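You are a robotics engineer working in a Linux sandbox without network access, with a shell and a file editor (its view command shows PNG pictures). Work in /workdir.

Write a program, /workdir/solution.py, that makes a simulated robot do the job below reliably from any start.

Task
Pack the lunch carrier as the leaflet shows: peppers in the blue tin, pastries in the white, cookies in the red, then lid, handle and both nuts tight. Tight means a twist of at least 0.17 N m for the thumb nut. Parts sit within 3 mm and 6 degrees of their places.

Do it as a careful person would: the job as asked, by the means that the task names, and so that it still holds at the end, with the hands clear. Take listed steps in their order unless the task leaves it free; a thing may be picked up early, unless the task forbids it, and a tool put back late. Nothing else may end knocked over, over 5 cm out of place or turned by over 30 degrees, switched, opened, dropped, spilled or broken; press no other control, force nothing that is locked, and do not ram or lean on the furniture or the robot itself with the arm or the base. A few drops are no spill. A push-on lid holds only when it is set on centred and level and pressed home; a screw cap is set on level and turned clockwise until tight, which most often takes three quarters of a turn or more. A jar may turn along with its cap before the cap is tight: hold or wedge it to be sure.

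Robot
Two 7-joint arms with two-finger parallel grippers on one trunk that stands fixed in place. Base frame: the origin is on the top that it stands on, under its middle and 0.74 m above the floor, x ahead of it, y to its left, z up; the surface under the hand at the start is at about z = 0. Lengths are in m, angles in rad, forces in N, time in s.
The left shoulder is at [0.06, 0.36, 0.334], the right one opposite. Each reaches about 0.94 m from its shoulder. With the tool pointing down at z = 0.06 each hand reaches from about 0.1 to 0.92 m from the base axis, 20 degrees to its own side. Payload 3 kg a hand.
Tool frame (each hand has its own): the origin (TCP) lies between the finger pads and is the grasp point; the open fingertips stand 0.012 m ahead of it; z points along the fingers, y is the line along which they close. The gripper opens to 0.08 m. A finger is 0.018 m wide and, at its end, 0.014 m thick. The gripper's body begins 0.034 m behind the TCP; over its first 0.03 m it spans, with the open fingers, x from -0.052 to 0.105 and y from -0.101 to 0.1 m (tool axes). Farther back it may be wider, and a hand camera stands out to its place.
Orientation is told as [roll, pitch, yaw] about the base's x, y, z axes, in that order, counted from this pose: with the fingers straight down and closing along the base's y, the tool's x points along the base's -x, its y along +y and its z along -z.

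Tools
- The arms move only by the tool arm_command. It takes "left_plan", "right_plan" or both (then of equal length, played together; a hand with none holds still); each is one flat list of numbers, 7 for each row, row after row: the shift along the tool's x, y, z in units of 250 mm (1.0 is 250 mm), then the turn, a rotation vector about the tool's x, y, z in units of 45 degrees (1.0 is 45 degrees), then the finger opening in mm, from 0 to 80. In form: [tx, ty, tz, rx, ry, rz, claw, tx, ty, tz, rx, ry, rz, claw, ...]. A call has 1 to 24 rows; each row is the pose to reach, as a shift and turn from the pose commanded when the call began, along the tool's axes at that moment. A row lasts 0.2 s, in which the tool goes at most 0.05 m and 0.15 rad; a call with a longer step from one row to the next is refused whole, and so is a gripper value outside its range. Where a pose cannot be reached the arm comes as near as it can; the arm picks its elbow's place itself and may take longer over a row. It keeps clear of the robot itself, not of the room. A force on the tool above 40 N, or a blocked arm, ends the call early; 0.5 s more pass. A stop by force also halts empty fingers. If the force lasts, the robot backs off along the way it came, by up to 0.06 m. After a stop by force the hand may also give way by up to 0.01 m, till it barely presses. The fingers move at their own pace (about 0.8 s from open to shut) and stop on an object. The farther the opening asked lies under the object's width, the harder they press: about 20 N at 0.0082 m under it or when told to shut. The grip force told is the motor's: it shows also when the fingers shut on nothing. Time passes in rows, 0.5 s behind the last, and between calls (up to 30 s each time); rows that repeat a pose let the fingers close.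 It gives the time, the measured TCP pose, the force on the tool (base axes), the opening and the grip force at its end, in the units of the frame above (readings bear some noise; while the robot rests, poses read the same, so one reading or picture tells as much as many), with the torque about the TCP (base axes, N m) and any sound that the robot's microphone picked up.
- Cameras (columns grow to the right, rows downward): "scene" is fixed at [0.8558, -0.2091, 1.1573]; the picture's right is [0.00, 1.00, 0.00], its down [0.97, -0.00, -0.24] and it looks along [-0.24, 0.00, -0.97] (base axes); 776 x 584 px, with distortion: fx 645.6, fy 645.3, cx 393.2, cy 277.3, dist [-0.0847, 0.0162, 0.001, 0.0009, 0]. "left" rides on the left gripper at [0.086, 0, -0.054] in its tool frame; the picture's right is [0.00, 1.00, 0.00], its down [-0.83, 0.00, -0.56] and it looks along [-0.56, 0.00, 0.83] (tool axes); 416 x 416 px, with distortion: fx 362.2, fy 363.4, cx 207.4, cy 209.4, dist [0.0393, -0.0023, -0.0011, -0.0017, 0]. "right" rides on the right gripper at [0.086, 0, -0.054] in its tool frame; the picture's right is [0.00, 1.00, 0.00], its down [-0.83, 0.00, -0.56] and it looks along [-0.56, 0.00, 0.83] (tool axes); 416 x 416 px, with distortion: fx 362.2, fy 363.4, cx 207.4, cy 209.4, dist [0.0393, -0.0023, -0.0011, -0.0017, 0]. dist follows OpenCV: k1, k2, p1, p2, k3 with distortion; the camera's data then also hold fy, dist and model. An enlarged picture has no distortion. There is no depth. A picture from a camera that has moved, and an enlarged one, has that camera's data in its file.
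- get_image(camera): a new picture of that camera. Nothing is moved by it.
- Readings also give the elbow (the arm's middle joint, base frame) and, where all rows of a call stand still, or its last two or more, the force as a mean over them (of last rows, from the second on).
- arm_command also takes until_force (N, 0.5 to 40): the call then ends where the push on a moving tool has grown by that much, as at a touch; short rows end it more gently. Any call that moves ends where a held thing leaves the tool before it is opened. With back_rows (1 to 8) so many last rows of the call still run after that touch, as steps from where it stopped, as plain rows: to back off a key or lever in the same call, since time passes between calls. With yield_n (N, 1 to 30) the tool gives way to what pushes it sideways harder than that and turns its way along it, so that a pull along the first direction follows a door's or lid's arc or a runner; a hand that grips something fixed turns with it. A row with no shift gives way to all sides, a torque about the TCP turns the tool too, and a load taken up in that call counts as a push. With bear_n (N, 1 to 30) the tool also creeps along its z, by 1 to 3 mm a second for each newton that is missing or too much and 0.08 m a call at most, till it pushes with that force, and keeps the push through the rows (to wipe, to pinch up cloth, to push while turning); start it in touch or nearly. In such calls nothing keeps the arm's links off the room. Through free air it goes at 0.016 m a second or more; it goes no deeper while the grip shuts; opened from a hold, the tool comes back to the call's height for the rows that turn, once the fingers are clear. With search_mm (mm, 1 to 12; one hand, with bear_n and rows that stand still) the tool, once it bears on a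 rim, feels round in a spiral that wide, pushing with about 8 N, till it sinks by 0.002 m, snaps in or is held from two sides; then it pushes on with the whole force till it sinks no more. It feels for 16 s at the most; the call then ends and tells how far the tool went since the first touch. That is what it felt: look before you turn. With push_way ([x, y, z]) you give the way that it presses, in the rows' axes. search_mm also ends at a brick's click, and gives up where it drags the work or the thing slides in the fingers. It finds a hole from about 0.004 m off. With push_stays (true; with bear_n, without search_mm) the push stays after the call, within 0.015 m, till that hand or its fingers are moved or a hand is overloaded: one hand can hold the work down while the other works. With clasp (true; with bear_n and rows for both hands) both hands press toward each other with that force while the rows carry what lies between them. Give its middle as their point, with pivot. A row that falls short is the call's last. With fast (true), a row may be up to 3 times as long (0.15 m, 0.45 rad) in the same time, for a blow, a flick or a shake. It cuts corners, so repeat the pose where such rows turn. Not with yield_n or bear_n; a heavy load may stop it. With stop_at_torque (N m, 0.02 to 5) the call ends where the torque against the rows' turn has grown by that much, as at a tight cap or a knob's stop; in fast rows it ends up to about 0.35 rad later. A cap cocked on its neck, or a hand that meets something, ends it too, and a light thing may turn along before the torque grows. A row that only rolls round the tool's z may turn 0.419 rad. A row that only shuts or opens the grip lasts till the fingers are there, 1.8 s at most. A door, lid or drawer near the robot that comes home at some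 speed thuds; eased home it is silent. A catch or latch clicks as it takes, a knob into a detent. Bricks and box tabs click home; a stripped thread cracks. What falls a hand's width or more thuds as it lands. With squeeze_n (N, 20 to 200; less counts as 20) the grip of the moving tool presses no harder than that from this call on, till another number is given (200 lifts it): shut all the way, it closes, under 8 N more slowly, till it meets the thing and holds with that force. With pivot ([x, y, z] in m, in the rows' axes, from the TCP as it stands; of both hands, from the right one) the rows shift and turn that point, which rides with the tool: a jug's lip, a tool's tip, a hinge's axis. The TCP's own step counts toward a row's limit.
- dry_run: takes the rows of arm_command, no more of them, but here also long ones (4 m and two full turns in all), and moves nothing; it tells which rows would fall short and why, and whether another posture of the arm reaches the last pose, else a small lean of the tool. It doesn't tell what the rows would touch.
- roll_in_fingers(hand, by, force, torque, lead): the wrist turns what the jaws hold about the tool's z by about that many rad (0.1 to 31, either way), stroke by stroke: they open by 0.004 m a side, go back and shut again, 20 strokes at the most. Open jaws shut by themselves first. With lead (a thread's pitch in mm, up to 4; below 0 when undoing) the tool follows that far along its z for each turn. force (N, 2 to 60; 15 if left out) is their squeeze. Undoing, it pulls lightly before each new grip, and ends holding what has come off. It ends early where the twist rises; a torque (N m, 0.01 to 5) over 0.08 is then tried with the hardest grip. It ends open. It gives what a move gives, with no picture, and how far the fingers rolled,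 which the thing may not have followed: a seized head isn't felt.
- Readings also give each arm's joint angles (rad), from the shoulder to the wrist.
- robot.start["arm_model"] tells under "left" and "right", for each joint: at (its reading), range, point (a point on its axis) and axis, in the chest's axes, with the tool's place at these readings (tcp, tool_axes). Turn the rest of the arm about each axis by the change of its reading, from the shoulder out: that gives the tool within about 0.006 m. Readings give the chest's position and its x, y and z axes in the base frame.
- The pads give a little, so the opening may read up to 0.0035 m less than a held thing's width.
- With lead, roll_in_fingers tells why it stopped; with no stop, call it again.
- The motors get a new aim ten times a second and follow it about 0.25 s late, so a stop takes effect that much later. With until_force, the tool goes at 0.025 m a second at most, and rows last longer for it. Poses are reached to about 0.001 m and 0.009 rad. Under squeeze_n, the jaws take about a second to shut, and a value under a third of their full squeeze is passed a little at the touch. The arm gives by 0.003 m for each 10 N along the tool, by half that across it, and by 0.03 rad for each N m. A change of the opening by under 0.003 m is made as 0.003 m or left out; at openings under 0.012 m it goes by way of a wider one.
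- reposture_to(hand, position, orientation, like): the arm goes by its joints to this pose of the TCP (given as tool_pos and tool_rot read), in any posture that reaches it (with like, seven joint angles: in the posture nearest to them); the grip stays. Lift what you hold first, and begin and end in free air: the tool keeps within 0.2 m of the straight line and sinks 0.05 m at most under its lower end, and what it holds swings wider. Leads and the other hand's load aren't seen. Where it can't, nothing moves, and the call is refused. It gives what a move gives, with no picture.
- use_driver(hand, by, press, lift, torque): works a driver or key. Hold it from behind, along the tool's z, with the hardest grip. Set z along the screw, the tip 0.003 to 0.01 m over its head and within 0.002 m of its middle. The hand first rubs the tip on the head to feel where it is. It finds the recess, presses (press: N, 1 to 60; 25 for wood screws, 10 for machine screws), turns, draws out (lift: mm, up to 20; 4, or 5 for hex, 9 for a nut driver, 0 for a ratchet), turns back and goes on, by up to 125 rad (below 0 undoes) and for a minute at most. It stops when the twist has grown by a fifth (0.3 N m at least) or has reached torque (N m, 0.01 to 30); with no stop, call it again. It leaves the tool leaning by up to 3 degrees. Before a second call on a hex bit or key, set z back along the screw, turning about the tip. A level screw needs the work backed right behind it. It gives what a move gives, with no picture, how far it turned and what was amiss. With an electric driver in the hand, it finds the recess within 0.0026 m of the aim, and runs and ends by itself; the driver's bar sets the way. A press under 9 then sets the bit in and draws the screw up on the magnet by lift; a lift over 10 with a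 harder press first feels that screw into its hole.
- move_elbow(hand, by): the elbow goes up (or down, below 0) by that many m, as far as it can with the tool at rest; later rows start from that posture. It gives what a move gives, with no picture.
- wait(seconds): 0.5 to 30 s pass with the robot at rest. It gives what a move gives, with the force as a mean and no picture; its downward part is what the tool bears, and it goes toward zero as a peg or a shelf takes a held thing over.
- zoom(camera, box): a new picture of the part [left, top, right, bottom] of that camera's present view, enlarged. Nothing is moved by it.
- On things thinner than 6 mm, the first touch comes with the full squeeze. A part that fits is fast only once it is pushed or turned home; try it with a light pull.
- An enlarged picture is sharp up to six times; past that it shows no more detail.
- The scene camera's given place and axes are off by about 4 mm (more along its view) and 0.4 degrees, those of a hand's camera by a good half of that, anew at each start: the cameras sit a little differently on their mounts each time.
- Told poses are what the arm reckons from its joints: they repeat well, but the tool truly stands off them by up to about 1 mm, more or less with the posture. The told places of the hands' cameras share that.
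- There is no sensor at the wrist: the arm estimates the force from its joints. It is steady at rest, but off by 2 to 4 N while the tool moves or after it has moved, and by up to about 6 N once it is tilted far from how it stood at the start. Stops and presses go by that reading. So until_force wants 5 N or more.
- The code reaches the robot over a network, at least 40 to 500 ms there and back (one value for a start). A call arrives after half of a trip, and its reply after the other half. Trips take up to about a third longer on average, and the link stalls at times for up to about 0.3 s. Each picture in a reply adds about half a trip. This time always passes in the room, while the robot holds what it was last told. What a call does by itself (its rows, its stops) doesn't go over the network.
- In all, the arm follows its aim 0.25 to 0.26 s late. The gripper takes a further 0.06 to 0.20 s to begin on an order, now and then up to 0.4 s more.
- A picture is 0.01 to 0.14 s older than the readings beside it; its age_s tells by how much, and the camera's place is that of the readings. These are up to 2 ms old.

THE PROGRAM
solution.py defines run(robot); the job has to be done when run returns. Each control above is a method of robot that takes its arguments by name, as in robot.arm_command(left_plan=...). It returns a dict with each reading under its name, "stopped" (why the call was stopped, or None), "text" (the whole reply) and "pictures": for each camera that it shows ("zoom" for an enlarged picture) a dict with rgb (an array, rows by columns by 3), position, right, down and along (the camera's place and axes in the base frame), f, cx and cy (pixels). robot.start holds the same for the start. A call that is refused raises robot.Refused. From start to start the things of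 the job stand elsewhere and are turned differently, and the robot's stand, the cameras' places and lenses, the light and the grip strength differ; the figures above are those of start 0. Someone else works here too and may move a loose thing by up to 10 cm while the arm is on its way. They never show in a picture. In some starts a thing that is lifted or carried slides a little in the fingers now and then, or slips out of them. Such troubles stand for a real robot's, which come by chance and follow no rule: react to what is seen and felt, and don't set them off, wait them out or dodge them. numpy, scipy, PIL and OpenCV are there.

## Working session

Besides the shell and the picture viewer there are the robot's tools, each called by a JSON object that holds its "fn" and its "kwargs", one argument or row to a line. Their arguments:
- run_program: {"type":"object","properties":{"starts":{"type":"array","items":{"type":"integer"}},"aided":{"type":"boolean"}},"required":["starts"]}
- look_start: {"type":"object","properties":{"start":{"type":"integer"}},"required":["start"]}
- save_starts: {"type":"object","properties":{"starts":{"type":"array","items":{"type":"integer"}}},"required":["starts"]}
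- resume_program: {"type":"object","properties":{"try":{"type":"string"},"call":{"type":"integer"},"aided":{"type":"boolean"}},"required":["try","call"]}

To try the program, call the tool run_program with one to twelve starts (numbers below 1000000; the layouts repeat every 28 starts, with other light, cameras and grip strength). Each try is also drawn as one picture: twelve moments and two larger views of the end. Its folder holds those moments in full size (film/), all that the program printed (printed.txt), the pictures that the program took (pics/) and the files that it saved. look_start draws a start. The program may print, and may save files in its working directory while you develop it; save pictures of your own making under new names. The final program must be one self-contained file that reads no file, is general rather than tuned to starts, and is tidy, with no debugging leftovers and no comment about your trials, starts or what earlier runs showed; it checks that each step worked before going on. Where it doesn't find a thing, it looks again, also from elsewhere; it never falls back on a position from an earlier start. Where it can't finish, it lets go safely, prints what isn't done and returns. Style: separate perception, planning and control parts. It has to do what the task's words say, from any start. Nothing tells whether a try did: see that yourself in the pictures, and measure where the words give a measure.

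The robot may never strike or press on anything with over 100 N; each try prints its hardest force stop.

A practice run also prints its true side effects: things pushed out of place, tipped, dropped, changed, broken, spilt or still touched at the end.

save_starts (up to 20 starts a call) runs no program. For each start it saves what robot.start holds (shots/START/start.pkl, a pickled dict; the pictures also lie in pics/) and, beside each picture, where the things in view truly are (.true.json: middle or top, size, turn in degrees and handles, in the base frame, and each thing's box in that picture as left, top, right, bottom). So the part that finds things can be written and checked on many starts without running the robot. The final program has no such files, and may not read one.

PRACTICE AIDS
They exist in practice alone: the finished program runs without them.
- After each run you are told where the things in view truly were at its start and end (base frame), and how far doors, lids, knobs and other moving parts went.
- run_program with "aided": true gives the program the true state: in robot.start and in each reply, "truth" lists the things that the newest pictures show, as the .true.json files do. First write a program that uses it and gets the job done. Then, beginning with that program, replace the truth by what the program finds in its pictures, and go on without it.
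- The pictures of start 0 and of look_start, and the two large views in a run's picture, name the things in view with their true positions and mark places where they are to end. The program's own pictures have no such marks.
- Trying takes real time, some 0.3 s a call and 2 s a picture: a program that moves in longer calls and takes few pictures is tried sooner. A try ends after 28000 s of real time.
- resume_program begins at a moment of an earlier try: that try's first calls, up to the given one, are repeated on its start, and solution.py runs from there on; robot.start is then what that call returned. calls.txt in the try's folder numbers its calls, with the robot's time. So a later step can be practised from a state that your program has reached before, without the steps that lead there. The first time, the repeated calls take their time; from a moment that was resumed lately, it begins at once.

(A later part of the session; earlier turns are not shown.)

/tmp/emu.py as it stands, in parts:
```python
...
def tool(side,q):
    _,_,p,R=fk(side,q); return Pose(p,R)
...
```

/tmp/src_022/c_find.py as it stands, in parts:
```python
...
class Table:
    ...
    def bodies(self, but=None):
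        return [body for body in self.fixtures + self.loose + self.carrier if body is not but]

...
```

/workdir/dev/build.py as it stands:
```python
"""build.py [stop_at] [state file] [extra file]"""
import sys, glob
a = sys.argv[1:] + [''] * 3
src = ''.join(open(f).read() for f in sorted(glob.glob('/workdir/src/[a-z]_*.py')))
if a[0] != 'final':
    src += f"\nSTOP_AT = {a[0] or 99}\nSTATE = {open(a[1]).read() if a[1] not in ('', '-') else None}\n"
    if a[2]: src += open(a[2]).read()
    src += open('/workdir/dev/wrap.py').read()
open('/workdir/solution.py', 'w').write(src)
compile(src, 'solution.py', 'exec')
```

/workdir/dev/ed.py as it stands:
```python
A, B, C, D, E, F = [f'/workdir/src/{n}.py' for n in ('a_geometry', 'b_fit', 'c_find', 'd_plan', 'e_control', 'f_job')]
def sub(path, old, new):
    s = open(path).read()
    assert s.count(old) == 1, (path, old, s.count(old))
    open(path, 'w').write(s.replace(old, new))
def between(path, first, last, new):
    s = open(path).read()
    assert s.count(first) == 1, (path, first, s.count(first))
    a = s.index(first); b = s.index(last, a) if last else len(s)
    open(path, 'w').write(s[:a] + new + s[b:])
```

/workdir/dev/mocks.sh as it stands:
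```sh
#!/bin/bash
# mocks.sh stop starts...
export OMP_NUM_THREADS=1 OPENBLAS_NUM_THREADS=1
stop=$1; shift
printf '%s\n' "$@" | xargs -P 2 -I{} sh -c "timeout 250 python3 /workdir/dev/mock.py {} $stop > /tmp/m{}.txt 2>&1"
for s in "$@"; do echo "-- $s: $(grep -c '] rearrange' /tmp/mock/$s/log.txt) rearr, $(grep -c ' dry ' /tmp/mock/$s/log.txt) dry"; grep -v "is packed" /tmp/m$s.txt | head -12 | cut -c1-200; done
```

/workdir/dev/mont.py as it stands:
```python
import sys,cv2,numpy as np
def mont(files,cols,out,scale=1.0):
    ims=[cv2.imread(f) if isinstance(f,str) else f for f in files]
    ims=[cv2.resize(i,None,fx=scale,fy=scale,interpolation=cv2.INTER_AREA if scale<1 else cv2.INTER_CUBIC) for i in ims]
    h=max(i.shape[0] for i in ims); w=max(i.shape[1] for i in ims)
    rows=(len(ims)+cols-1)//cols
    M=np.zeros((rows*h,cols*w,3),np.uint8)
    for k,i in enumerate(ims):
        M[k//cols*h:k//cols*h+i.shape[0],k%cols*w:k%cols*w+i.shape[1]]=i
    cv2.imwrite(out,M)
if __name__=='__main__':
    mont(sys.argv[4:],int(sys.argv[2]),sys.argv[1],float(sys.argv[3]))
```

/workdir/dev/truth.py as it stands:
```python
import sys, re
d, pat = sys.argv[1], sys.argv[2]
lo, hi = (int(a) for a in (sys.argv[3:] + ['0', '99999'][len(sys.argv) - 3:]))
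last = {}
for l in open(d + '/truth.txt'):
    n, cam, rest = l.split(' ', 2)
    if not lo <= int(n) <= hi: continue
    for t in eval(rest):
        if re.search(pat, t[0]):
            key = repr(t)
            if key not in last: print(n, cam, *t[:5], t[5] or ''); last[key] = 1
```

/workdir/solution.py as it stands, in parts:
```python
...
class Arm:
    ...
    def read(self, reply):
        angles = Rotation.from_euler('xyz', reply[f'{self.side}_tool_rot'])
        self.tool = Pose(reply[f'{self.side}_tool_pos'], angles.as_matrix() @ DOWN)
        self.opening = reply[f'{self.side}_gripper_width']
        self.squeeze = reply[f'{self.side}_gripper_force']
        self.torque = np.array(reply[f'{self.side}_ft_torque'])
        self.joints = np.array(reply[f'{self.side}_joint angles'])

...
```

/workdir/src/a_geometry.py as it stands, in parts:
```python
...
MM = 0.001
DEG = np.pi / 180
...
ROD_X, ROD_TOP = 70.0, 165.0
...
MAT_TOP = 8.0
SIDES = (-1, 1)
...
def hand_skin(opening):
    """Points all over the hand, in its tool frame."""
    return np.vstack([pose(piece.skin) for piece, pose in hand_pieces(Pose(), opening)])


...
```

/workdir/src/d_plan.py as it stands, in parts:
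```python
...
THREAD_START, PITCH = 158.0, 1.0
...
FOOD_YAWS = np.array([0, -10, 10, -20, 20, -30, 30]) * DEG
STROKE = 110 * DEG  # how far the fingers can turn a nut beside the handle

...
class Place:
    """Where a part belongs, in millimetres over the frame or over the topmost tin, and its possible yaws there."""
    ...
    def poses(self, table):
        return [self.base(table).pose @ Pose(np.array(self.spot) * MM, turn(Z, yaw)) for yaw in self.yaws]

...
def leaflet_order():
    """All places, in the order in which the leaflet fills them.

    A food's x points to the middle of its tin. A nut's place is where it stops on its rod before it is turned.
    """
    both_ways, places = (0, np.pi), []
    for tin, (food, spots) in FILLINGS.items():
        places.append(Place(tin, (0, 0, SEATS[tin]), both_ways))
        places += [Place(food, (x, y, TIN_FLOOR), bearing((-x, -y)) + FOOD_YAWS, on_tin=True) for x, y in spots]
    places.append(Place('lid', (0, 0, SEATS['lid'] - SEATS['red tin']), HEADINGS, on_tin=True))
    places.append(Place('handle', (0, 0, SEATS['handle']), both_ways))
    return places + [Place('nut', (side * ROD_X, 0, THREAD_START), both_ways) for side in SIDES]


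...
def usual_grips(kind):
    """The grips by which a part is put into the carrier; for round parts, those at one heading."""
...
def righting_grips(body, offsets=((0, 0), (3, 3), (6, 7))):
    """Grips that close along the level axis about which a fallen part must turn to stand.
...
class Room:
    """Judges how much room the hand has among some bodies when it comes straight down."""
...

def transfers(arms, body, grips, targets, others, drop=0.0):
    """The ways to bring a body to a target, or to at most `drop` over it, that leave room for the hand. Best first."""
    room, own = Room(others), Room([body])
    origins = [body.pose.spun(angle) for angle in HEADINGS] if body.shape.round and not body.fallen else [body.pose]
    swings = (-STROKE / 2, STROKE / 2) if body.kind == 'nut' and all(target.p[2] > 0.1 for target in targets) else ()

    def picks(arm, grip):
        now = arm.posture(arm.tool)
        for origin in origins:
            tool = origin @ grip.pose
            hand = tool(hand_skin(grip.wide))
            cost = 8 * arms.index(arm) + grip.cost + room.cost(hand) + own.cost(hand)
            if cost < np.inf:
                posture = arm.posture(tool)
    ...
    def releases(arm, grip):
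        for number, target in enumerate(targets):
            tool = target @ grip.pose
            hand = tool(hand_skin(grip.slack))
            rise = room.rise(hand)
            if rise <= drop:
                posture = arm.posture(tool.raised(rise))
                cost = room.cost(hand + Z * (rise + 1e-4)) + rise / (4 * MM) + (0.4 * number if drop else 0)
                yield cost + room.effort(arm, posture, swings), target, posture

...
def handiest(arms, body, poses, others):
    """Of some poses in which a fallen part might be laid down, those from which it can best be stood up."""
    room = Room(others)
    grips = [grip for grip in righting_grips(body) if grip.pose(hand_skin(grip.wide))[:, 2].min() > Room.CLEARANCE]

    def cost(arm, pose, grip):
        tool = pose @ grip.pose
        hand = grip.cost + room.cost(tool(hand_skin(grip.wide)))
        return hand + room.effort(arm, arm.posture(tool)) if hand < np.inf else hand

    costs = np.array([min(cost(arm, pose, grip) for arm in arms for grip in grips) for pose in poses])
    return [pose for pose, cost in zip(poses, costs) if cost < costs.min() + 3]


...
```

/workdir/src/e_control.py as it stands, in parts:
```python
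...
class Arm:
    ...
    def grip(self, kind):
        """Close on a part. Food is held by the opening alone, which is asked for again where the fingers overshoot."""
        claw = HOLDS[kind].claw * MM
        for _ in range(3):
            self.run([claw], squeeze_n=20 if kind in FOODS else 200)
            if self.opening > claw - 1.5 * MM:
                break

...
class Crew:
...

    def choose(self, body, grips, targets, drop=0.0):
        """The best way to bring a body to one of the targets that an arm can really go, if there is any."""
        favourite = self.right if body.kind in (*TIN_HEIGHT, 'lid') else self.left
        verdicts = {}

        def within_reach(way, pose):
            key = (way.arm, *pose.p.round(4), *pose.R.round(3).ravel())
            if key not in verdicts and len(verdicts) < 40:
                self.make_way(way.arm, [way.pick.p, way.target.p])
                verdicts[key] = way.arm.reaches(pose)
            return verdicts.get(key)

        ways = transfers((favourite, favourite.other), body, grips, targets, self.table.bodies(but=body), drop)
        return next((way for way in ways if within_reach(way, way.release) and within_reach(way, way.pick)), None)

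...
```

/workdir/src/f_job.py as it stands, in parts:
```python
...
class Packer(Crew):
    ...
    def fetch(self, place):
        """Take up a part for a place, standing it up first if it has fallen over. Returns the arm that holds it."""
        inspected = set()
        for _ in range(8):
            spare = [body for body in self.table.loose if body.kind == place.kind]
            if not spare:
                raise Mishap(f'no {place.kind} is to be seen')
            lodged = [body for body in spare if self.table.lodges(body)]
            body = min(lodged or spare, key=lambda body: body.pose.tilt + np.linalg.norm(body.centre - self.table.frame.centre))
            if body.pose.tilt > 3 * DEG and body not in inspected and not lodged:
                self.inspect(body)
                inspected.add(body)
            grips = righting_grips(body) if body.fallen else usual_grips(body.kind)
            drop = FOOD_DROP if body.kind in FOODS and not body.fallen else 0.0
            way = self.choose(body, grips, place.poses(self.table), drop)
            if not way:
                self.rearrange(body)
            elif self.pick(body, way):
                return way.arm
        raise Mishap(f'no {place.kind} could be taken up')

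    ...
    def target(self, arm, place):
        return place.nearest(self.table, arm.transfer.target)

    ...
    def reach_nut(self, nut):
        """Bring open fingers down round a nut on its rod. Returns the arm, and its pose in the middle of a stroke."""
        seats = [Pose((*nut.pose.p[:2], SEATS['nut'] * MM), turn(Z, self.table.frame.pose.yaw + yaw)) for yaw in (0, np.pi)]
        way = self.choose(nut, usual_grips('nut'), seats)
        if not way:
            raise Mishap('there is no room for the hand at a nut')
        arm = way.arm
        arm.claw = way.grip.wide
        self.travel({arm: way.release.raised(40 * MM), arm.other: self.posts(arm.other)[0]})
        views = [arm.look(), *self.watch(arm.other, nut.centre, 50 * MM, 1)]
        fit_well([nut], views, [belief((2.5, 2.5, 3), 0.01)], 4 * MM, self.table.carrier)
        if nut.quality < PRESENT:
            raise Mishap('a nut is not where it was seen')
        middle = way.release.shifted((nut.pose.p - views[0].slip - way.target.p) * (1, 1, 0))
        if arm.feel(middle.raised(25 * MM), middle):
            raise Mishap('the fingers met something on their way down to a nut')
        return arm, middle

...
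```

View /tmp/n.png

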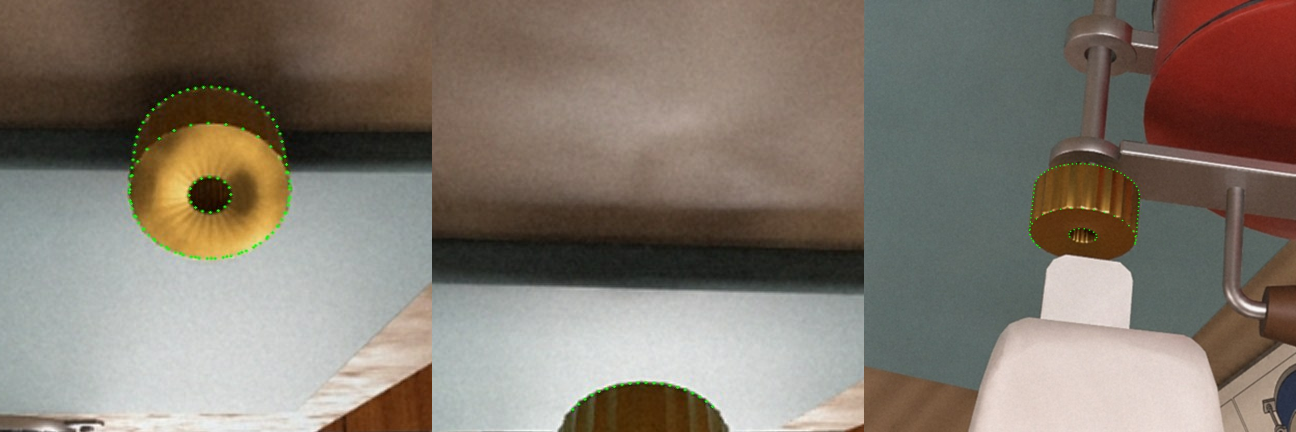

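```bash
cd /workdir; cat > /tmp/e2.py <<'EOF'
import sys; sys.path.insert(0, '/workdir/dev')
from ed import *
sub(D, """    grips = [grip for grip in righting_grips(body) if grip.pose(hand_skin(grip.wide))[:, 2].min() > Room.CLEARANCE]
""", """    grips = [grip for grip in righting_grips(body)
             if (poses[0] @ grip.pose)(hand_skin(grip.wide))[:, 2].min() > (MAT_TOP + 2) * MM]
    grips = sorted(grips, key=lambda grip: grip.pose.R[2, 2])[:10]
""")
sub(D, """    return places + [Place('nut', (side * ROD_X, 0, THREAD_START), both_ways) for side in SIDES]
""", """    return places + [Place('nut', (side * ROD_X, 0, THREAD_START), NUT_YAWS) for side in SIDES]
""")
sub(D, """STROKE = 110""", """NUT_YAWS = np.array([0, 180, -25, 25, 155, 205]) * DEG
STROKE = 110""")
sub(D, '''def transfers(arms, body, grips, targets, others, drop=0.0):
    """The ways to bring a body to a target, or to at most `drop` over it, that leave room for the hand. Best first."""
''', '''def transfers(arms, body, grips, targets, others, drop=0.0, swings=()):
    """The ways to bring a body to a target, or to at most `drop` over it, that leave room for the hand. Best first.

    At the target, the hand must be able to turn by the swings.
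    """
''')
sub(D, """    swings = (-STROKE / 2, STROKE / 2) if body.kind == 'nut' and all(target.p[2] > 0.1 for target in targets) else ()
""", "")
sub(D, """            hand = tool(hand_skin(grip.slack))
            rise = room.rise(hand)""", """            hand = tool(hand_skin(grip.slack if drop else grip.wide))
            rise = room.rise(hand)""")
sub(E, "def choose(self, body, grips, targets, drop=0.0):", "def choose(self, body, grips, targets, **options):")
sub(E, "self.table.bodies(but=body), drop)", "self.table.bodies(but=body), **options)")
sub(F, "place.poses(self.table), drop)", "place.poses(self.table), drop=drop)")
sub(F, "way = self.choose(nut, usual_grips('nut'), seats)", "way = self.choose(nut, usual_grips('nut'), seats, swings=(-STROKE / 2, STROKE / 2))")
EOF
python3 /tmp/e2.py && dev/mocks.sh 99 13 22 0 10 5 11; grep -h "choose ->" /tmp/mock/13/log.txt | tail -8 | cut -c1-200
```

```text
-- 13: 4 rearr, 0 dry
While packing a nut: there is no room for the hand at the nut.
While packing a nut: there is no room for the hand at the nut.
While packing a nut: there is no room for the hand at the nut.
While packing a nut: there is no room for the hand at the nut.
Not done: packing a nut, running the second nut down, tightening the first nut, tightening the second nut.
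[394 470] end
start 13 cpu 56 {'elbow': 10.0, 'hinge': 0.504, 'link': 0.04, 'hand': 1.0, 'repost': 0.0}
-- 22: 1 rearr, 0 dry
[309] HAND left -10 [0.34 0.11 0.02]
[310] HAND left -10 [0.34 0.11 0.02]
[505 664] end
start 22 cpu 47 {'elbow': 16.0, 'hinge': 0.878, 'link': 0.043, 'hand': 1.0, 'repost': 1.0}
-- 0: 4 rearr, 0 dry
[516 652] end
start 0 cpu 75 {'elbow': 11.0, 'hinge': 0.673, 'link': 0.039, 'hand': 1.0, 'repost': 0.0}
-- 10: 1 rearr, 0 dry
[473 620] end
start 10 cpu 47 {'elbow': 8.0, 'hinge': 0.51, 'link': 0.022, 'hand': 1.0, 'repost': 0.0}
-- 5: 3 rearr, 0 dry
[524 665] end
start 5 cpu 58 {'elbow': 20.0, 'hinge': 0.711, 'link': 0.043, 'hand': 1.0, 'repost': 0.0}
-- 11: 1 rearr, 0 dry
[501 654] end
start 11 cpu 40 {'elbow': 22.0, 'hinge': 0.997, 'link': 0.023, 'hand': 1.0, 'repost': 0.0}
[ 364  442.5] choose -> none cpu 1.0
[ 364  442.5] choose -> none cpu 1.0
[ 378  454.9] choose -> none cpu 1.0
[ 378  454.9] choose -> none cpu 0.9
[ 378  454.9] choose -> none cpu 1.4
[ 392  467.3] choose -> none cpu 1.5
[ 392  467.3] choose -> none cpu 1.5
[ 392  467.3] choose -> none cpu 1.7
```

```bash
cd /workdir; python3 dev/build.py 99 && python3 -c "import ast;ast.parse(open('solution.py').read())"
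```

```text
(no output)
```

{"fn": "run_program", "kwargs": {
  "starts": [22,13,11,14],
  "aided": true
}}

```text
start 22: the program ran to its end; ended at 799 s after 377 calls; force stops 1, the hardest at 40 N; side effects: hw lunch cookie3 broken; picture: runs/025_start22/film.png
truly, at the start (base frame, m): carrier frame middle [0.419, -0.203, 0.082], turned -165.0 degrees; blue food tin middle [0.64, -0.367, 0.036], turned 26.0 degrees; white food tin middle [0.634, -0.599, 0.03], turned -52.0 degrees; red food tin middle [0.276, -0.382, 0.018], turned 14.0 degrees; stuffed pepper middle [0.67, -0.051, 0.029], turned -57.0 degrees; stuffed pepper middle [0.655, 0.054, 0.029], turned 22.0 degrees; stuffed pepper middle [0.474, 0.148, 0.029], turned 73.0 degrees; stuffed pepper middle [0.631, 0.243, 0.029], turned -102.0 degrees; coiled pastry middle [0.583, -0.022, 0.019], turned -76.0 degrees; coiled pastry middle [0.567, 0.107, 0.019], turned 164.0 degrees; syrup cookie middle [0.507, -0.036, 0.019], turned -62.0 degrees; syrup cookie middle [0.497, 0.043, 0.019], turned -174.0 degrees; syrup cookie middle [0.545, 0.288, 0.014], turned 57.0 degrees; syrup cookie middle [0.42, 0.209, 0.019], turned 35.0 degrees; carrier lid middle [0.396, -0.592, 0.021], turned 1.0 degrees; carrier handle middle [0.347, 0.107, 0.009], turned -85.0 degrees
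truly, at the end (base frame, m): carrier frame middle [0.419, -0.203, 0.082], turned -165.0 degrees; blue food tin middle [0.418, -0.203, 0.032], turned 15.0 degrees; white food tin middle [0.419, -0.203, 0.076], turned 15.0 degrees; red food tin middle [0.419, -0.203, 0.11], turned 15.0 degrees; syrup cookie middle [0.434, -0.176, 0.109], turned -47.0 degrees; syrup cookie middle [0.403, -0.231, 0.109], turned -159.0 degrees; syrup cookie middle [0.391, -0.188, 0.109], turned -67.0 degrees; syrup cookie middle [-14.108, 19.595, -60.729], turned 35.0 degrees; carrier lid middle [0.396, -0.592, 0.021], turned 1.0 degrees; carrier handle middle [0.347, 0.107, 0.009], turned -85.0 degrees; thumb nut middle [0.509, 0.225, 0.014], turned -20.0 degrees; thumb nut middle [0.643, 0.161, 0.014], turned 76.0 degrees; tin board middle [0.509, -0.507, 0.004], turned 87.0 degrees
While packing a cookie: the hand is held down.
While packing a cookie: the cookie is not where it was seen.
While packing a cookie: no cookie is to be seen.
While packing a cookie: no cookie is to be seen.
While packing a cookie: no cookie is to be seen.
While packing a cookie: no cookie is to be seen.
Not done: packing a cookie, packing a lid, packing a handle, packing a nut, packing a nut, running the second nut down, tightening the first nut, tightening the second nut.
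[377 799] end

start 13: the program ran to its end; ended at 828 s after 440 calls; force stops 0; side effects: none; picture: runs/025_start13/film.png
truly, at the start (base frame, m): carrier frame middle [0.536, -0.18, 0.082], turned 19.0 degrees; blue food tin middle [0.599, -0.381, 0.036], turned -104.0 degrees; white food tin middle [0.614, -0.604, 0.03], turned 115.0 degrees; red food tin middle [0.319, -0.393, 0.023], turned 155.0 degrees; stuffed pepper middle [0.641, -0.049, 0.029], turned -110.0 degrees; stuffed pepper middle [0.63, 0.058, 0.029], turned 90.0 degrees; stuffed pepper middle [0.65, 0.119, 0.029], turned 17.0 degrees; stuffed pepper middle [0.59, 0.201, 0.029], turned 109.0 degrees; coiled pastry middle [0.555, -0.015, 0.019], turned 90.0 degrees; coiled pastry middle [0.548, 0.094, 0.019], turned -169.0 degrees; syrup cookie middle [0.459, -0.019, 0.019], turned -38.0 degrees; syrup cookie middle [0.478, 0.058, 0.019], turned 90.0 degrees; syrup cookie middle [0.415, 0.182, 0.019], turned -64.0 degrees; syrup cookie middle [0.489, 0.276, 0.016], turned 105.0 degrees; carrier lid middle [0.411, -0.622, 0.021], turned 38.0 degrees; carrier handle middle [0.388, 0.042, 0.03], turned 90.0 degrees
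truly, at the end (base frame, m): carrier frame middle [0.536, -0.18, 0.082], turned 19.0 degrees; blue food tin middle [0.536, -0.18, 0.032], turned -161.0 degrees; white food tin middle [0.535, -0.18, 0.076], turned -161.0 degrees; red food tin middle [0.535, -0.181, 0.11], turned -161.0 degrees; carrier lid middle [0.535, -0.181, 0.135], turned 58.0 degrees; carrier handle middle [0.388, 0.042, 0.03], turned 90.0 degrees; thumb nut middle [0.428, 0.247, 0.014], turned -100.0 degrees; thumb nut middle [0.597, 0.274, 0.01], turned -111.0 degrees; tin board middle [0.502, -0.476, 0.004], turned 90.0 degrees
While packing a red tin: a hand did not get to its goal.
While packing a red tin: the fingers met something on their way down to the red tin.
While packing a red tin: the fingers met something on their way down to the red tin.
While packing a handle: the fingers met something on their way down to the handle.
While packing a handle: the fingers met something on their way down to the handle.
While packing a handle: the fingers met something on their way down to the handle.
While packing a handle: the fingers met something on their way down to the handle.
Not done: packing a handle, packing a nut, packing a nut, running the second nut down, tightening the first nut, tightening the second nut.
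[440 828] end

start 11: the program ran to its end; ended at 1528 s after 726 calls; force stops 0; side effects: none; picture: runs/025_start11/film.png
truly, at the start (base frame, m): carrier frame middle [0.476, -0.166, 0.082], turned 89.0 degrees; blue food tin middle [0.632, -0.401, 0.036], turned 22.0 degrees; white food tin middle [0.592, -0.575, 0.03], turned 88.0 degrees; red food tin middle [0.323, -0.305, 0.019], turned -97.0 degrees; stuffed pepper middle [0.63, -0.02, 0.029], turned 90.0 degrees; stuffed pepper middle [0.63, 0.058, 0.029], turned 90.0 degrees; stuffed pepper middle [0.625, 0.307, 0.019], turned 6.0 degrees; stuffed pepper middle [0.418, 0.283, 0.023], turned -28.0 degrees; coiled pastry middle [0.548, -0.023, 0.019], turned 175.0 degrees; coiled pastry middle [0.555, 0.075, 0.019], turned 90.0 degrees; syrup cookie middle [0.478, -0.02, 0.019], turned 90.0 degrees; syrup cookie middle [0.478, 0.058, 0.019], turned 90.0 degrees; syrup cookie middle [0.56, 0.279, 0.015], turned -124.0 degrees; syrup cookie middle [0.411, 0.201, 0.019], turned 3.0 degrees; carrier lid middle [0.427, -0.609, 0.021], turned 39.0 degrees; carrier handle middle [0.408, 0.06, 0.03], turned 90.0 degrees
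truly, at the end (base frame, m): carrier frame middle [0.476, -0.169, 0.082], turned 88.0 degrees; blue food tin middle [0.476, -0.169, 0.032], turned 88.0 degrees; white food tin middle [0.476, -0.169, 0.076], turned 88.0 degrees; red food tin middle [0.476, -0.17, 0.11], turned -92.0 degrees; carrier lid middle [0.476, -0.17, 0.135], turned 97.0 degrees; carrier handle middle [0.475, -0.169, 0.17], turned 88.0 degrees; thumb nut middle [0.478, -0.099, 0.157], turned -55.0 degrees; thumb nut middle [0.474, -0.239, 0.158], turned 131.0 degrees; tin board middle [0.521, -0.479, 0.004], turned 88.0 degrees
While packing a pepper: the pepper met something on its way into the blue tin.
While packing a red tin: a hand did not get to its goal.
While packing a cookie: the cookie is not in the fingers.
The carrier is packed.
[726 1528] end

start 14: the program ran to its end; ended at 936 s after 532 calls; force stops 0; side effects: none; picture: runs/025_start14/film.png
truly, at the start (base frame, m): carrier frame middle [0.503, -0.186, 0.082], turned 78.0 degrees; blue food tin middle [0.588, -0.401, 0.036], turned 95.0 degrees; white food tin middle [0.648, -0.582, 0.03], turned -17.0 degrees; red food tin middle [0.281, -0.318, 0.018], turned -28.0 degrees; stuffed pepper middle [0.63, -0.02, 0.029], turned 90.0 degrees; stuffed pepper middle [0.668, 0.188, 0.029], turned 115.0 degrees; stuffed pepper middle [0.549, 0.308, 0.019], turned -4.0 degrees; stuffed pepper middle [0.618, 0.297, 0.019], turned 176.0 degrees; coiled pastry middle [0.564, -0.001, 0.019], turned 81.0 degrees; coiled pastry middle [0.58, 0.133, 0.019], turned -31.0 degrees; syrup cookie middle [0.461, -0.018, 0.019], turned -26.0 degrees; syrup cookie middle [0.478, 0.058, 0.019], turned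 90.0 degrees; syrup cookie middle [0.402, 0.183, 0.019], turned -135.0 degrees; syrup cookie middle [0.455, 0.263, 0.019], turned -55.0 degrees; carrier lid middle [0.444, -0.611, 0.021], turned 171.0 degrees; carrier handle middle [0.408, 0.06, 0.03], turned 90.0 degrees
truly, at the end (base frame, m): carrier frame middle [0.503, -0.186, 0.082], turned 76.0 degrees; blue food tin middle [0.503, -0.186, 0.032], turned 76.0 degrees; white food tin middle [0.504, -0.186, 0.076], turned 76.0 degrees; red food tin middle [0.503, -0.186, 0.11], turned 76.0 degrees; carrier lid middle [0.503, -0.186, 0.135], turned -143.0 degrees; carrier handle middle [0.502, -0.187, 0.17], turned 76.0 degrees; thumb nut middle [0.486, -0.254, 0.158], turned 118.0 degrees; thumb nut middle [0.52, -0.118, 0.158], turned -76.0 degrees; tin board middle [0.522, -0.5, 0.004], turned 95.0 degrees
The carrier is packed.
[532 936] end
```

```bash
cd /workdir; for s in 22 13 11 14; do echo "=== $s"; grep -E "leant|STALL|MISHAP|FAILED|twist ->|rep |dry " runs/025_start$s/log.txt | cut -c1-260; done
```

```text
=== 22
[ 238  450.6] MISHAP in pick the hand is held down
[ 260  489.4] MISHAP in inspect the cookie is not where it was seen
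[ 284  543.8] MISHAP in confirm the cookie does not sit in its place
[ 306  591.3] MISHAP in fetch no cookie is to be seen
[ 330  645.5] MISHAP in confirm the cookie does not sit in its place
[ 330  645.5] MISHAP in fetch no cookie is to be seen
[ 352  712.4] MISHAP in confirm the cookie does not sit in its place
[ 352  712.4] MISHAP in fetch no cookie is to be seen
[ 375  778.6] MISHAP in confirm the cookie does not sit in its place
[ 375  778.6] MISHAP in fetch no cookie is to be seen
[ 375  778.6] FAILED packing a cookie
=== 13
[ 177  344.1]    dry ['left_plan'] left hand would fall short: row 1, 2 (row 1: the arm would meet the other arm; short by 0.005 m and 0.07 rad; no clear posture reaches the last pose from here; 
[ 177  344.1] STALL left want [ 383.2  -353.15  247.6 ] h-150 gap 10.249169947263113 8.837905902672253 [ 1.04  0.93  0.27  0.87 -0.29  1.39 -1.2 ] [-0.42 -0.34  0.09  2.37  0.03  1.1  -0.35] left hand would fall short: row 1, 2 (row 1: the arm would meet the o
[ 179  345.2]    dry ['left_plan'] left hand would fall short: row 1, 2 (row 1: the arm would meet the other arm; short by 0.005 m and 0.07 rad; no clear posture reaches the last pose from here; 
[ 179  345.2] STALL left want [ 383.2  -353.15  247.6 ] h-150 gap 10.337023153676578 8.895188449881926 [ 1.04  0.93  0.27  0.87 -0.29  1.39 -1.2 ] [-0.42 -0.34  0.09  2.37  0.03  1.1  -0.35] left hand would fall short: row 1, 2 (row 1: the arm would meet the o
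[ 181  346.4]    dry ['left_plan'] left hand would fall short: row 1, 2 (row 1: the arm would meet the other arm; short by 0.005 m and 0.07 rad; no clear posture reaches the last pose from here; 
[ 181  346.4] STALL left want [ 383.2  -353.15  247.6 ] h-150 gap 10.24375455561991 8.895188449881926 [ 1.04  0.93  0.27  0.87 -0.29  1.39 -1.2 ] [-0.42 -0.34  0.09  2.37  0.03  1.1  -0.35] left hand would fall short: row 1, 2 (row 1: the arm would meet the ot
[ 183  347.8]    dry ['left_plan'] left hand would fall short: row 1, 2 (row 1: the arm would meet the other arm; short by 0.005 m and 0.07 rad; no clear posture reaches the last pose from here; 
[ 183  347.8] STALL left want [ 383.2  -353.15  247.6 ] h-150 gap 10.341422769220074 8.895188449881926 [ 1.04  0.93  0.27  0.87 -0.29  1.39 -1.2 ] [-0.42 -0.34  0.09  2.37  0.03  1.1  -0.35] left hand would fall short: row 1, 2 (row 1: the arm would meet the o
[ 185  349.0]    dry ['left_plan'] left hand would fall short: row 1, 2 (row 1: the arm would meet the other arm; short by 0.005 m and 0.07 rad; no clear posture reaches the last pose from here; 
[ 185  349.0] STALL left want [ 383.2  -353.15  247.6 ] h-150 gap 10.341422769220074 8.895188449881926 [ 1.04  0.93  0.27  0.87 -0.29  1.39 -1.2 ] [-0.42 -0.34  0.09  2.37  0.03  1.1  -0.35] left hand would fall short: row 1, 2 (row 1: the arm would meet the o
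[ 187  350.2]    dry ['left_plan'] left hand would fall short: row 1, 2 (row 1: the arm would meet the other arm; short by 0.005 m and 0.07 rad; no clear posture reaches the last pose from here; 
[ 187  350.2] STALL left want [ 383.2  -353.15  247.6 ] h-150 gap 10.341422769220074 8.895188449881926 [ 1.04  0.93  0.27  0.87 -0.29  1.39 -1.2 ] [-0.42 -0.34  0.09  2.37  0.03  1.1  -0.35] left hand would fall short: row 1, 2 (row 1: the arm would meet the o
[ 187  350.2] MISHAP in inspect a hand did not get to its goal
[ 202  390.1] STALL left want [ 383.22 -353.28  247.61] h-150 gap 5.294935994310544 3.782076081340236 [ 1.11  0.93  0.11  0.86 -0.16  1.37 -1.34] [-0.57 -0.34  0.23  2.37  0.08  1.11 -0.39] every row is in reach
[ 213  407.3]     arm {'left_plan': 4, 'until_force': 6.0} l [ 339.5 -341.8   70.4] h154.4 F[-1.7  0.6  3.9] Tz-0.03 w21.4/0.0  3 (left hand): the arm was blocked (forearm on something outside); the commanded pose is now the measured one the left forearm leant
[ 213  407.3] MISHAP in pick the fingers met something on their way down to the red tin
[ 236  455.0]     arm {'left_plan': 4, 'until_force': 6.0} l [ 339.3 -347.3   63.4] h154.7 F[-1.3  1.5  2.3] Tz-0.1 w21.4/0.1  4 (left hand): the arm was blocked (forearm on something outside); the commanded pose is now the measured one the left forearm leant 
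[ 236  455.0] MISHAP in pick the fingers met something on their way down to the red tin
[ 237  457.4]     arm {'left_plan': 4} l [ 339.3 -346.7  218.4] h154.7 F[ 0.1 -0.1  0.9] Tz-0.26 w21.4/0.1  the left forearm leant on something, up to 23 N hardest press of base, trunk or arm so far: 39 N stops so far: 2
[ 380  718.2] STALL right want [ 534.94 -180.91  146.  ] h19 gap 4.220532987701145 0.4721947874485886 [-0.36  0.24  0.71  2.36 -0.29  0.62  0.23] [ 0.74 -0.38 -0.13  2.51  0.33  0.67 -0.84] every row is in reach
[ 383  721.0] STALL right want [ 535.3  -180.7   216.39] h20 gap 4.14652378497067 0.26848430160381315 [-0.41  0.07  0.77  2.34 -0.09  0.76  0.09] [ 0.74 -0.38 -0.13  2.51  0.33  0.67 -0.84] every row is in reach
[ 392  735.0] MISHAP in pick the fingers met something on their way down to the handle
[ 407  761.3] MISHAP in pick the fingers met something on their way down to the handle
[ 423  791.3] MISHAP in pick the fingers met something on their way down to the handle
[ 438  821.8] MISHAP in pick the fingers met something on their way down to the handle
[ 438  821.8] FAILED packing a handle
=== 11
[ 238  592.6] MISHAP in fill the pepper met something on its way into the blue tin
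[ 342  798.0]    dry ['left_plan'] left hand would fall short: row 1, 2, 3, 4, 5, 6, 7, 8, 9, 10, 11, 12, 13 (row 1: the arm would meet the other arm; short by 0.035 m and 0.122 rad; another post
[ 342  798.0] STALL left want [675.72   2.64 363.7 ] h-140 gap 491.7886853989966 93.92742568568181 [ 1.44  0.93 -0.51  0.97  0.4   1.25 -3.  ] [ 0.12 -0.37 -0.41  2.37 -0.15  1.11 -0.2 ] left hand would fall short: row 1, 2, 3, 4, 5, 6, 7, 8, 9, 10, 11, 12, 13
[ 347  802.9]    dry ['left_plan'] left hand would fall short: row 1, 2, 3, 4, 5, 6, 7, 8, 9, 10, 11, 12, 13 (row 1: the arm would meet the other arm; short by 0.035 m and 0.122 rad; another post
[ 347  802.9] STALL left want [675.72   2.64 363.7 ] h-140 gap 491.7886853989966 93.92742568568181 [ 1.44  0.93 -0.51  0.97  0.4   1.25 -3.  ] [ 0.12 -0.37 -0.41  2.37 -0.15  1.11 -0.2 ] left hand would fall short: row 1, 2, 3, 4, 5, 6, 7, 8, 9, 10, 11, 12, 13
[ 352  807.7]    dry ['left_plan'] left hand would fall short: row 1, 2, 3, 4, 5, 6, 7, 8, 9, 10, 11, 12, 13 (row 1: the arm would meet the other arm; short by 0.035 m and 0.122 rad; another post
[ 352  807.7] STALL left want [675.72   2.64 363.7 ] h-140 gap 491.7886853989966 93.92742568568181 [ 1.44  0.93 -0.51  0.97  0.4   1.25 -3.  ] [ 0.12 -0.37 -0.41  2.37 -0.15  1.11 -0.2 ] left hand would fall short: row 1, 2, 3, 4, 5, 6, 7, 8, 9, 10, 11, 12, 13
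[ 357  812.6]    dry ['left_plan'] left hand would fall short: row 1, 2, 3, 4, 5, 6, 7, 8, 9, 10, 11, 12, 13 (row 1: the arm would meet the other arm; short by 0.035 m and 0.122 rad; another post
[ 357  812.6] STALL left want [675.72   2.64 363.7 ] h-140 gap 491.7886853989966 93.92742568568181 [ 1.44  0.93 -0.51  0.97  0.4   1.25 -3.  ] [ 0.12 -0.37 -0.41  2.37 -0.15  1.11 -0.2 ] left hand would fall short: row 1, 2, 3, 4, 5, 6, 7, 8, 9, 10, 11, 12, 13
[ 362  817.5]    dry ['left_plan'] left hand would fall short: row 1, 2, 3, 4, 5, 6, 7, 8, 9, 10, 11, 12, 13 (row 1: the arm would meet the other arm; short by 0.035 m and 0.122 rad; another post
[ 362  817.5] STALL left want [675.72   2.64 363.7 ] h-140 gap 491.7886853989966 93.92742568568181 [ 1.44  0.93 -0.51  0.97  0.4   1.25 -3.  ] [ 0.12 -0.37 -0.41  2.37 -0.15  1.11 -0.2 ] left hand would fall short: row 1, 2, 3, 4, 5, 6, 7, 8, 9, 10, 11, 12, 13
[ 367  822.3]    dry ['left_plan'] left hand would fall short: row 1, 2, 3, 4, 5, 6, 7, 8, 9, 10, 11, 12, 13 (row 1: the arm would meet the other arm; short by 0.035 m and 0.122 rad; another post
[ 367  822.3] STALL left want [675.72   2.64 363.7 ] h-140 gap 491.7886853989966 93.92742568568181 [ 1.44  0.93 -0.51  0.97  0.4   1.25 -3.  ] [ 0.12 -0.37 -0.41  2.37 -0.15  1.11 -0.2 ] left hand would fall short: row 1, 2, 3, 4, 5, 6, 7, 8, 9, 10, 11, 12, 13
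[ 370  826.1] MISHAP in choose a hand did not get to its goal
[ 371  832.0]     arm {'left_plan': 24, 'right_plan': 24} l [393.2  47.7 419.4] h-45.7 F[-0.3 -0.5  0.6] Tz-0.18 w53.2/0.1 r [ 308.2 -419.6  485.3] h0.0 F[ 1.1  0.4 -0.6] Tz-0.18 w53.2/0.0  the left upper arm leant on something, up to 10 N
[ 372  835.4]     arm {'left_plan': 12} l [480.7 500.4 352.9] h-0.1 F[-0.7  0.   0.9] Tz-0.12 w53.2/0.1  the left upper arm leant on something, up to 8 N
[ 373  840.8]     rep {'hand': 'left', 'position': [0.4799, 0.5001, 0.35400000000000004], 'orientation': [0, 0, 0], 'like': [-0.3217505543966422, -0.3334308566428672, 0.0, 2.369604346741252, 0.0, 1.1054191634914083, -0.32175055439664213]} l [480.1 500.2 353.9]
[ 405  908.9] STALL left want [ 530.21 -169.18  118.58] h-92 gap 5.277810549581979 0.2551483580581286 [ 0.8   0.74  0.05  1.51 -0.01  0.91 -0.77] [ 0.18  0.32 -0.36  1.56  0.39  1.65 -2.49] every row is in reach
[ 408  912.7] STALL left want [ 530.8  -169.7   216.89] h-92 gap 5.2210012488141695 0.0028647889756542397 [ 0.79  0.62  0.06  1.48 -0.01  1.07 -0.76] [ 0.18  0.32 -0.36  1.56  0.39  1.65 -2.49] every row is in reach
[ 437  958.9] MISHAP in pick the cookie is not in the fingers
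[ 524 1120.7] STALL right want [ 476.49 -166.43  145.77] h89 gap 4.501888764521425 0.22325863859325237 [ 0.24  0.07  0.19  2.53 -0.07  0.56 -1.06] [ 0.53 -0.44  0.01  2.53  0.48  0.8  -1.15] every row is in reach
[ 546 1156.2] STALL left want [ 475.3  -167.95  178.26] h-91 gap 6.161244070200369 0.3262672149237328 [ 1.    0.53 -0.12  1.71  0.07  0.9  -0.73] [ 0.2   0.47 -0.34  1.34  0.39  1.74 -2.58] every row is in reach
[ 549 1159.3] STALL left want [ 475.74 -168.26  216.15] h-91 gap 5.587484802696221 0.24637185190625388 [ 1.    0.5  -0.11  1.7   0.07  0.95 -0.73] [ 0.2   0.47 -0.34  1.34  0.39  1.74 -2.58] every row is in reach
[ 570 1194.2] STALL left want [ 474.3  -239.03  168.53] h-91 gap 4.472385747551163 0.17436269252936534 [ 1.05  0.75 -0.11  1.37  0.09  1.05 -0.67] [ 0.31  0.33 -0.51  1.56  0.43  1.65 -2.52] every row is in reach
[ 573 1197.1] STALL left want [ 474.3  -238.96  216.79] h-91 gap 4.706640343852371 0.10738183197297599 [ 1.04  0.7  -0.11  1.35  0.08  1.12 -0.67] [ 0.31  0.33 -0.51  1.56  0.43  1.65 -2.52] every row is in reach
[ 708 1496.9] twist -> 0.24 cpu 0.1
[ 723 1521.6] twist -> 0.25 cpu 0.0
=== 14
[ 172  328.5] STALL right want [ 557.35 -197.37   88.16] h79 gap 4.794177608662208 0.11886438864034382 [ 0.43  0.36 -0.11  2.29  0.1   0.52 -1.13] [ 0.58  0.61 -0.29  1.15  0.58  1.58 -1.99] every row is in reach
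[ 348  601.9] STALL left want [ 503.15 -186.39  178.57] h-102 gap 5.472294761849677 0.2571701289748431 [ 0.79  0.62  0.12  1.56 -0.11  0.94 -0.83] [-0.07  0.25 -0.15  1.64  0.36  1.57 -2.38] every row is in reach
[ 351  604.4] STALL left want [ 502.57 -186.8   216.74] h-102 gap 5.4764609492778025 0.23623654157035764 [ 0.79  0.59  0.13  1.55 -0.1   1.   -0.83] [-0.07  0.25 -0.15  1.64  0.36  1.57 -2.38] every row is in reach
[ 374  637.9] STALL left want [ 488.3  -256.    216.15] h-102 gap 4.186320255928029 2.089872132678266e-15 [ 0.87  0.78  0.13  1.23 -0.11  1.15 -0.76] [-0.05  0.26 -0.19  1.63  0.37  1.58 -2.39] every row is in reach
[ 512  906.7] twist -> 0.32 cpu 0.1
[ 529  929.6] twist -> 0.30 cpu 0.0
```

```bash
cd /workdir; cat dev/lg.sh; dev/lg.sh 025_start22 226 240 300 2>/dev/null || dev/lg.sh runs/025_start22 226 240 300
```

```text
#!/bin/bash
# lg.sh run first last [width]
awk -v a=$2 -v b=$3 '{ if (match($0,/^\[ *[0-9]+/)) { n=substr($0,2,RLENGTH-1)+0; if (n>=a && n<=b) print } }' /workdir/runs/$1/log.txt | grep -vE "\] (choose [a-z]|fetch|stack [a-z]|fill [a-z]|pick [a-z]|gauge (left|right)|confirm [a-z])" | sed "s/left_plan/L/; s/right_plan/R/; s/stop_at_torque/T/; s/until_force/U/; s/squeeze_n/sq/; s/'//g; s/  */ /g; s/the commanded pose.*//" | cut -c1-${4:-200}
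[ 226 429.6] arm {L: 4, U: 6.0} l [ 406.4 -225. 120.7] h-120.0 F[ 0.4 -0.9 0. ] Tz0.37 w38.2/4.9 
[ 227 430.8] arm {L: 1} l [ 406.2 -225.1 120.8] h-119.5 F[ 0. -1.8 -0.2] Tz0.42 w42.2/0.1 
[ 228 432.1] arm {L: 3} l [ 405.8 -225.3 217.6] h-119.5 F[ 0.2 -1. -1.2] Tz0.1 w42.2/0.1 
[ 230 435.7] arm {L: 12} l [ 402.9 -231.1 207.6] h165.3 F[-0.3 -1.7 1.5] Tz0.17 w42.2/0.1 
[ 231 435.7] fit049 confirm | cookie p=[ 403.26 -230.46 97.78] yaw=60.2 tilt=0.1 q=0.81 d=[ 0.9 0.03 -0.42] r=[ 0.03 -0.13 -0. ] | red tin p=[ 418.68 -202.49 92.2 ] yaw=15.1 tilt=0.0 q=0.80 d=[0.38 0.15 0. ] r=[ 0. 0. -0.04] slips [[-0.0, -0.2, 0.2], [-0.1, 0.1, -0.4]] paint 1.00 cpu 2.0
[ 231 435.7] confirm -> rel [-22.18 -22.97 6. ] want (-22.7, -22.7, 6.0) error 0.6 mm 0.0 deg cpu 2.0
[ 231 435.7] done packing a cookie
[ 231 435.7] ===== 12 packing a cookie
[ 233 435.7] choose -> left pick [424.6 204.58 24.5 ] h-45 lean 6 release [ 396.04 -189.5 114.7 ] h-30 lean 6 gripcost 0 cpu 0.8
[ 234 444.8] arm {L: 23} l [424.5 205.4 70.6] h-45.0 F[-0.7 0.2 -0.1] Tz0.27 w53.3/0.2 
[ 235 444.8] fit050 pick | cookie p=[420.54 208.94 8. ] yaw=-45.0 tilt=0.0 q=0.89 d=[ 0.19 0.12 -0. ] r=[-0. 0. -0.] slips [[-0.0, 0.0, 0.3]] 
[ 236 448.0] arm {L: 3, U: 6.0} l [424.9 204.5 25.2] h-45.2 F[ 0.5 0.2 -1. ] Tz0.31 w53.3/0.0 
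[ 237 449.8] arm {L: 1, sq: 20} l [425. 204.4 25.2] h-45.2 F[-0.4 1. -0.1] Tz0.27 w37.4/15.5 
[ 238 450.6] arm {L: 2} l [425.6 204. 26.3] h-45.1 F[-1.9 0.9 -1.5] Tz0.18 w37.4/0.0 ol passed its limit at 40 N (the readings are from after the stop); 
[ 238 450.6] MISHAP in pick the hand is held down
[ 238 450.6] take_stock
[ 239 450.6] fit051 holds | cookie p=[420.8 209.17 8.34] yaw=-44.9 tilt=3.1 q=0.18 d=[-0.91 0.87 -0.75] r=[-1.35 -2.36 0.07] slips [[0.3, -0.1, 0.2]] paint 0.95 cpu 0.1
[ 240 452.2] arm {L: 1} l [425.8 203.9 26.6] h-45.1 F[-1.8 1. -1.5] Tz0.18 w41.3/0.0 stops so far: 1, the hardest at 40 N
```

```bash
cd /workdir; grep -E "^\[ 238" runs/025_start22/log.txt | cut -c1-600; sed -n '236,240p' runs/025_start22/calls.txt | cut -c1-400; echo; for s in 22 13 11 14; do echo "== $s"; grep -A1 -E "squeeze_n': 20\}" runs/025_start$s/log.txt | grep -oE "^\[[^]]*\]|w[0-9.]+/[0-9.]+|'squeeze_n': 20" | tr '\n' ' ' | sed "s/\[/\n[/g" | grep -A1 squeeze | grep -v '^--' | paste - - | cut -c1-150; done
```

```text
[ 238  450.6]     arm {'left_plan': 2} l [425.6 204.   26.3] h-45.1 F[-1.9  0.9 -1.5] Tz0.18 w37.4/0.0 ol passed its limit at 40 N (the readings are from after the stop); the commanded pose is now the measured one heard: crash stops so far: 1, the hardest at 40 N stopped in row 1 (left hand): the force on the tool passed its limit at 40 N (the readings are from after the stop); the commanded pose is now the mea
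[ 238  450.6] MISHAP in pick the hand is held down
[ 238  450.6] take_stock
236 448.0 s arm_command
237 449.8 s arm_command
238 450.6 s arm_command
239 450.8 s get_image
240 452.2 s arm_command

== 22
[  53  118.7] 'squeeze_n': 20 w37.0/9.5 	[  54  119.9] w37.0/10.0 
[  71  151.6] 'squeeze_n': 20 w37.0/9.7 	[  72  152.7] w37.0/9.4 
[  88  183.2] 'squeeze_n': 20 w37.0/10.1 	[  89  184.3] w37.0/10.0 
[ 106  217.6] 'squeeze_n': 20 w37.2/10.1 	[ 107  218.8] w37.2/9.8 
[ 145  290.2] 'squeeze_n': 20 w46.1/1.3 	[ 146  291.4] w46.1/1.8 
[ 162  318.6] 'squeeze_n': 20 w46.3/1.0 	[ 163  319.7] w46.3/1.4 
[ 202  389.6] 'squeeze_n': 20 w38.4/4.9 	[ 203  390.8] w38.4/5.3 
[ 220  419.6] 'squeeze_n': 20 w38.2/4.8 	[ 221  420.8] w38.2/4.9 
[ 237  449.8] 'squeeze_n': 20 w37.4/15.5 	[ 238  450.6] w37.4/0.0 
[ 295  574.1] 'squeeze_n': 20 w38.4/7.6 	[ 296  575.2] w38.4/7.7 
== 13
[  52  118.9] 'squeeze_n': 20 w36.3/14.3 	[  53  120.0] w36.5/10.5 
[  70  155.2] 'squeeze_n': 20 w36.5/11.9 	[  71  156.3] w36.5/12.1 
[  87  185.3] 'squeeze_n': 20 w36.4/13.8 	[  88  186.4] w36.4/13.3 
[ 105  217.3] 'squeeze_n': 20 w36.4/14.1 	[ 106  218.4] w36.4/14.0 
[ 144  288.4] 'squeeze_n': 20 w46.3/1.5 	[ 145  289.5] w46.3/1.5 
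[ 161  315.6] 'squeeze_n': 20 w45.8/1.8 	[ 162  316.7] w45.8/1.8 
[ 282  545.6] 'squeeze_n': 20 w37.9/11.5 	[ 283  546.7] w37.9/9.0 
[ 301  576.1] 'squeeze_n': 20 w38.2/10.8 	[ 302  577.2] w38.2/10.7 
[ 318  605.1] 'squeeze_n': 20 w38.1/11.4 	[ 319  606.2] w38.1/11.7 
[ 340  641.2] 'squeeze_n': 20 w38.4/11.2 	[ 341  642.3] w38.4/10.9 
== 11
[  52  121.1] 'squeeze_n': 20 w37.5/8.3 	[  53  122.3] w37.5/7.8 
[  69  152.8] 'squeeze_n': 20 w37.5/7.4 	[  70  154.0] w37.5/6.9 
[ 120  287.0] 'squeeze_n': 20 w37.5/7.9 	[ 121  288.3] w37.5/8.2 
[ 135  313.0] 'squeeze_n': 20 w37.8/8.0 	[ 136  314.3] w37.5/7.9 
[ 232  578.8] 'squeeze_n': 20 w37.5/9.0 	[ 233  580.0] w37.5/8.5 
[ 260  644.8] 'squeeze_n': 20 w37.5/7.4 	[ 261  646.1] w37.5/7.8 
[ 300  721.9] 'squeeze_n': 20 w47.3/1.4 	[ 301  723.0] w47.0/0.8 
[ 320  758.8] 'squeeze_n': 20 w47.8/1.0 	[ 321  759.6] w47.0/0.8 
[ 417  928.7] 'squeeze_n': 20 w38.9/4.2 	[ 418  929.9] w38.9/3.8 
[ 434  956.6] 'squeeze_n': 20 w38.6/3.9 	[ 435  957.9] w36.7/0.1 
[ 455  996.6] 'squeeze_n': 20 w38.6/4.5 	[ 456  997.7] w38.6/4.8 
[ 475 1034.4] 'squeeze_n': 20 w38.6/4.3 	[ 476 1035.6] w38.6/4.5 
[ 496 1070.6] 'squeeze_n': 20 w38.1/3.0 	[ 497 1071.9] w38.1/3.4 
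== 14
[  52  107.4] 'squeeze_n': 20 w37.5/7.5 	[  53  108.4] w37.5/7.1 
[  70  136.2] 'squeeze_n': 20 w37.2/6.7 	[  71  137.2] w37.2/7.6 
[  93  187.4] 'squeeze_n': 20 w37.5/7.9 	[  94  188.5] w37.4/7.5 
[ 106  208.2] 'squeeze_n': 20 w37.5/6.6 	[ 107  209.2] w37.5/6.9 
[ 127  255.2] 'squeeze_n': 20 w37.7/7.7 	[ 128  256.2] w37.7/7.0 
[ 142  278.8] 'squeeze_n': 20 w37.7/6.6 	[ 143  279.9] w37.7/6.6 
[ 184  346.3] 'squeeze_n': 20 w47.0/1.1 	[ 185  347.0] w47.0/0.6 
[ 204  379.6] 'squeeze_n': 20 w44.9/3.0 	[ 205  381.0] 'squeeze_n': 20 w47.5/0.8 
[ 206  382.1] w47.5/0.7 	[ 245  445.2] 'squeeze_n': 20 w38.9/4.6 
[ 246  446.2] w38.9/4.4 	[ 262  469.0] 'squeeze_n': 20 w38.6/4.7 
[ 263  470.0] w38.6/4.5 	[ 281  501.1] 'squeeze_n': 20 w38.5/4.8 
[ 282  502.1] w38.5/4.8 	[ 298  526.1] 'squeeze_n': 20 w39.1/3.6 
[ 299  527.4] w39.1/3.6 	
```

```bash
cd /workdir; python3 dev/mont.py /tmp/n.png 2 0.6 runs/025_start22/fit050_pick.jpg runs/025_start22/fit051_holds.jpg; python3 dev/truth.py runs/025_start22 cookie 234 245 | cut -c1-400
```

```text
235 left syrup cookie [0.434, -0.176, 0.109] -47.0 0 [0.098, 0.12] 
235 left syrup cookie [0.403, -0.231, 0.109] -159.0 0 [0.098, 0.12] 
235 left syrup cookie [0.545, 0.288, 0.013] 57.0 8 [-0.002, 0.028] 
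235 left syrup cookie [0.42, 0.209, 0.019] 35.0 0 [0.008, 0.03] 
239 left syrup cookie [0.545, 0.289, 0.013] 57.0 8 [-0.002, 0.028] 
239 left syrup cookie [-14.108, 19.595, -60.729] 35.0 0 [-60.74, -60.718] 
```

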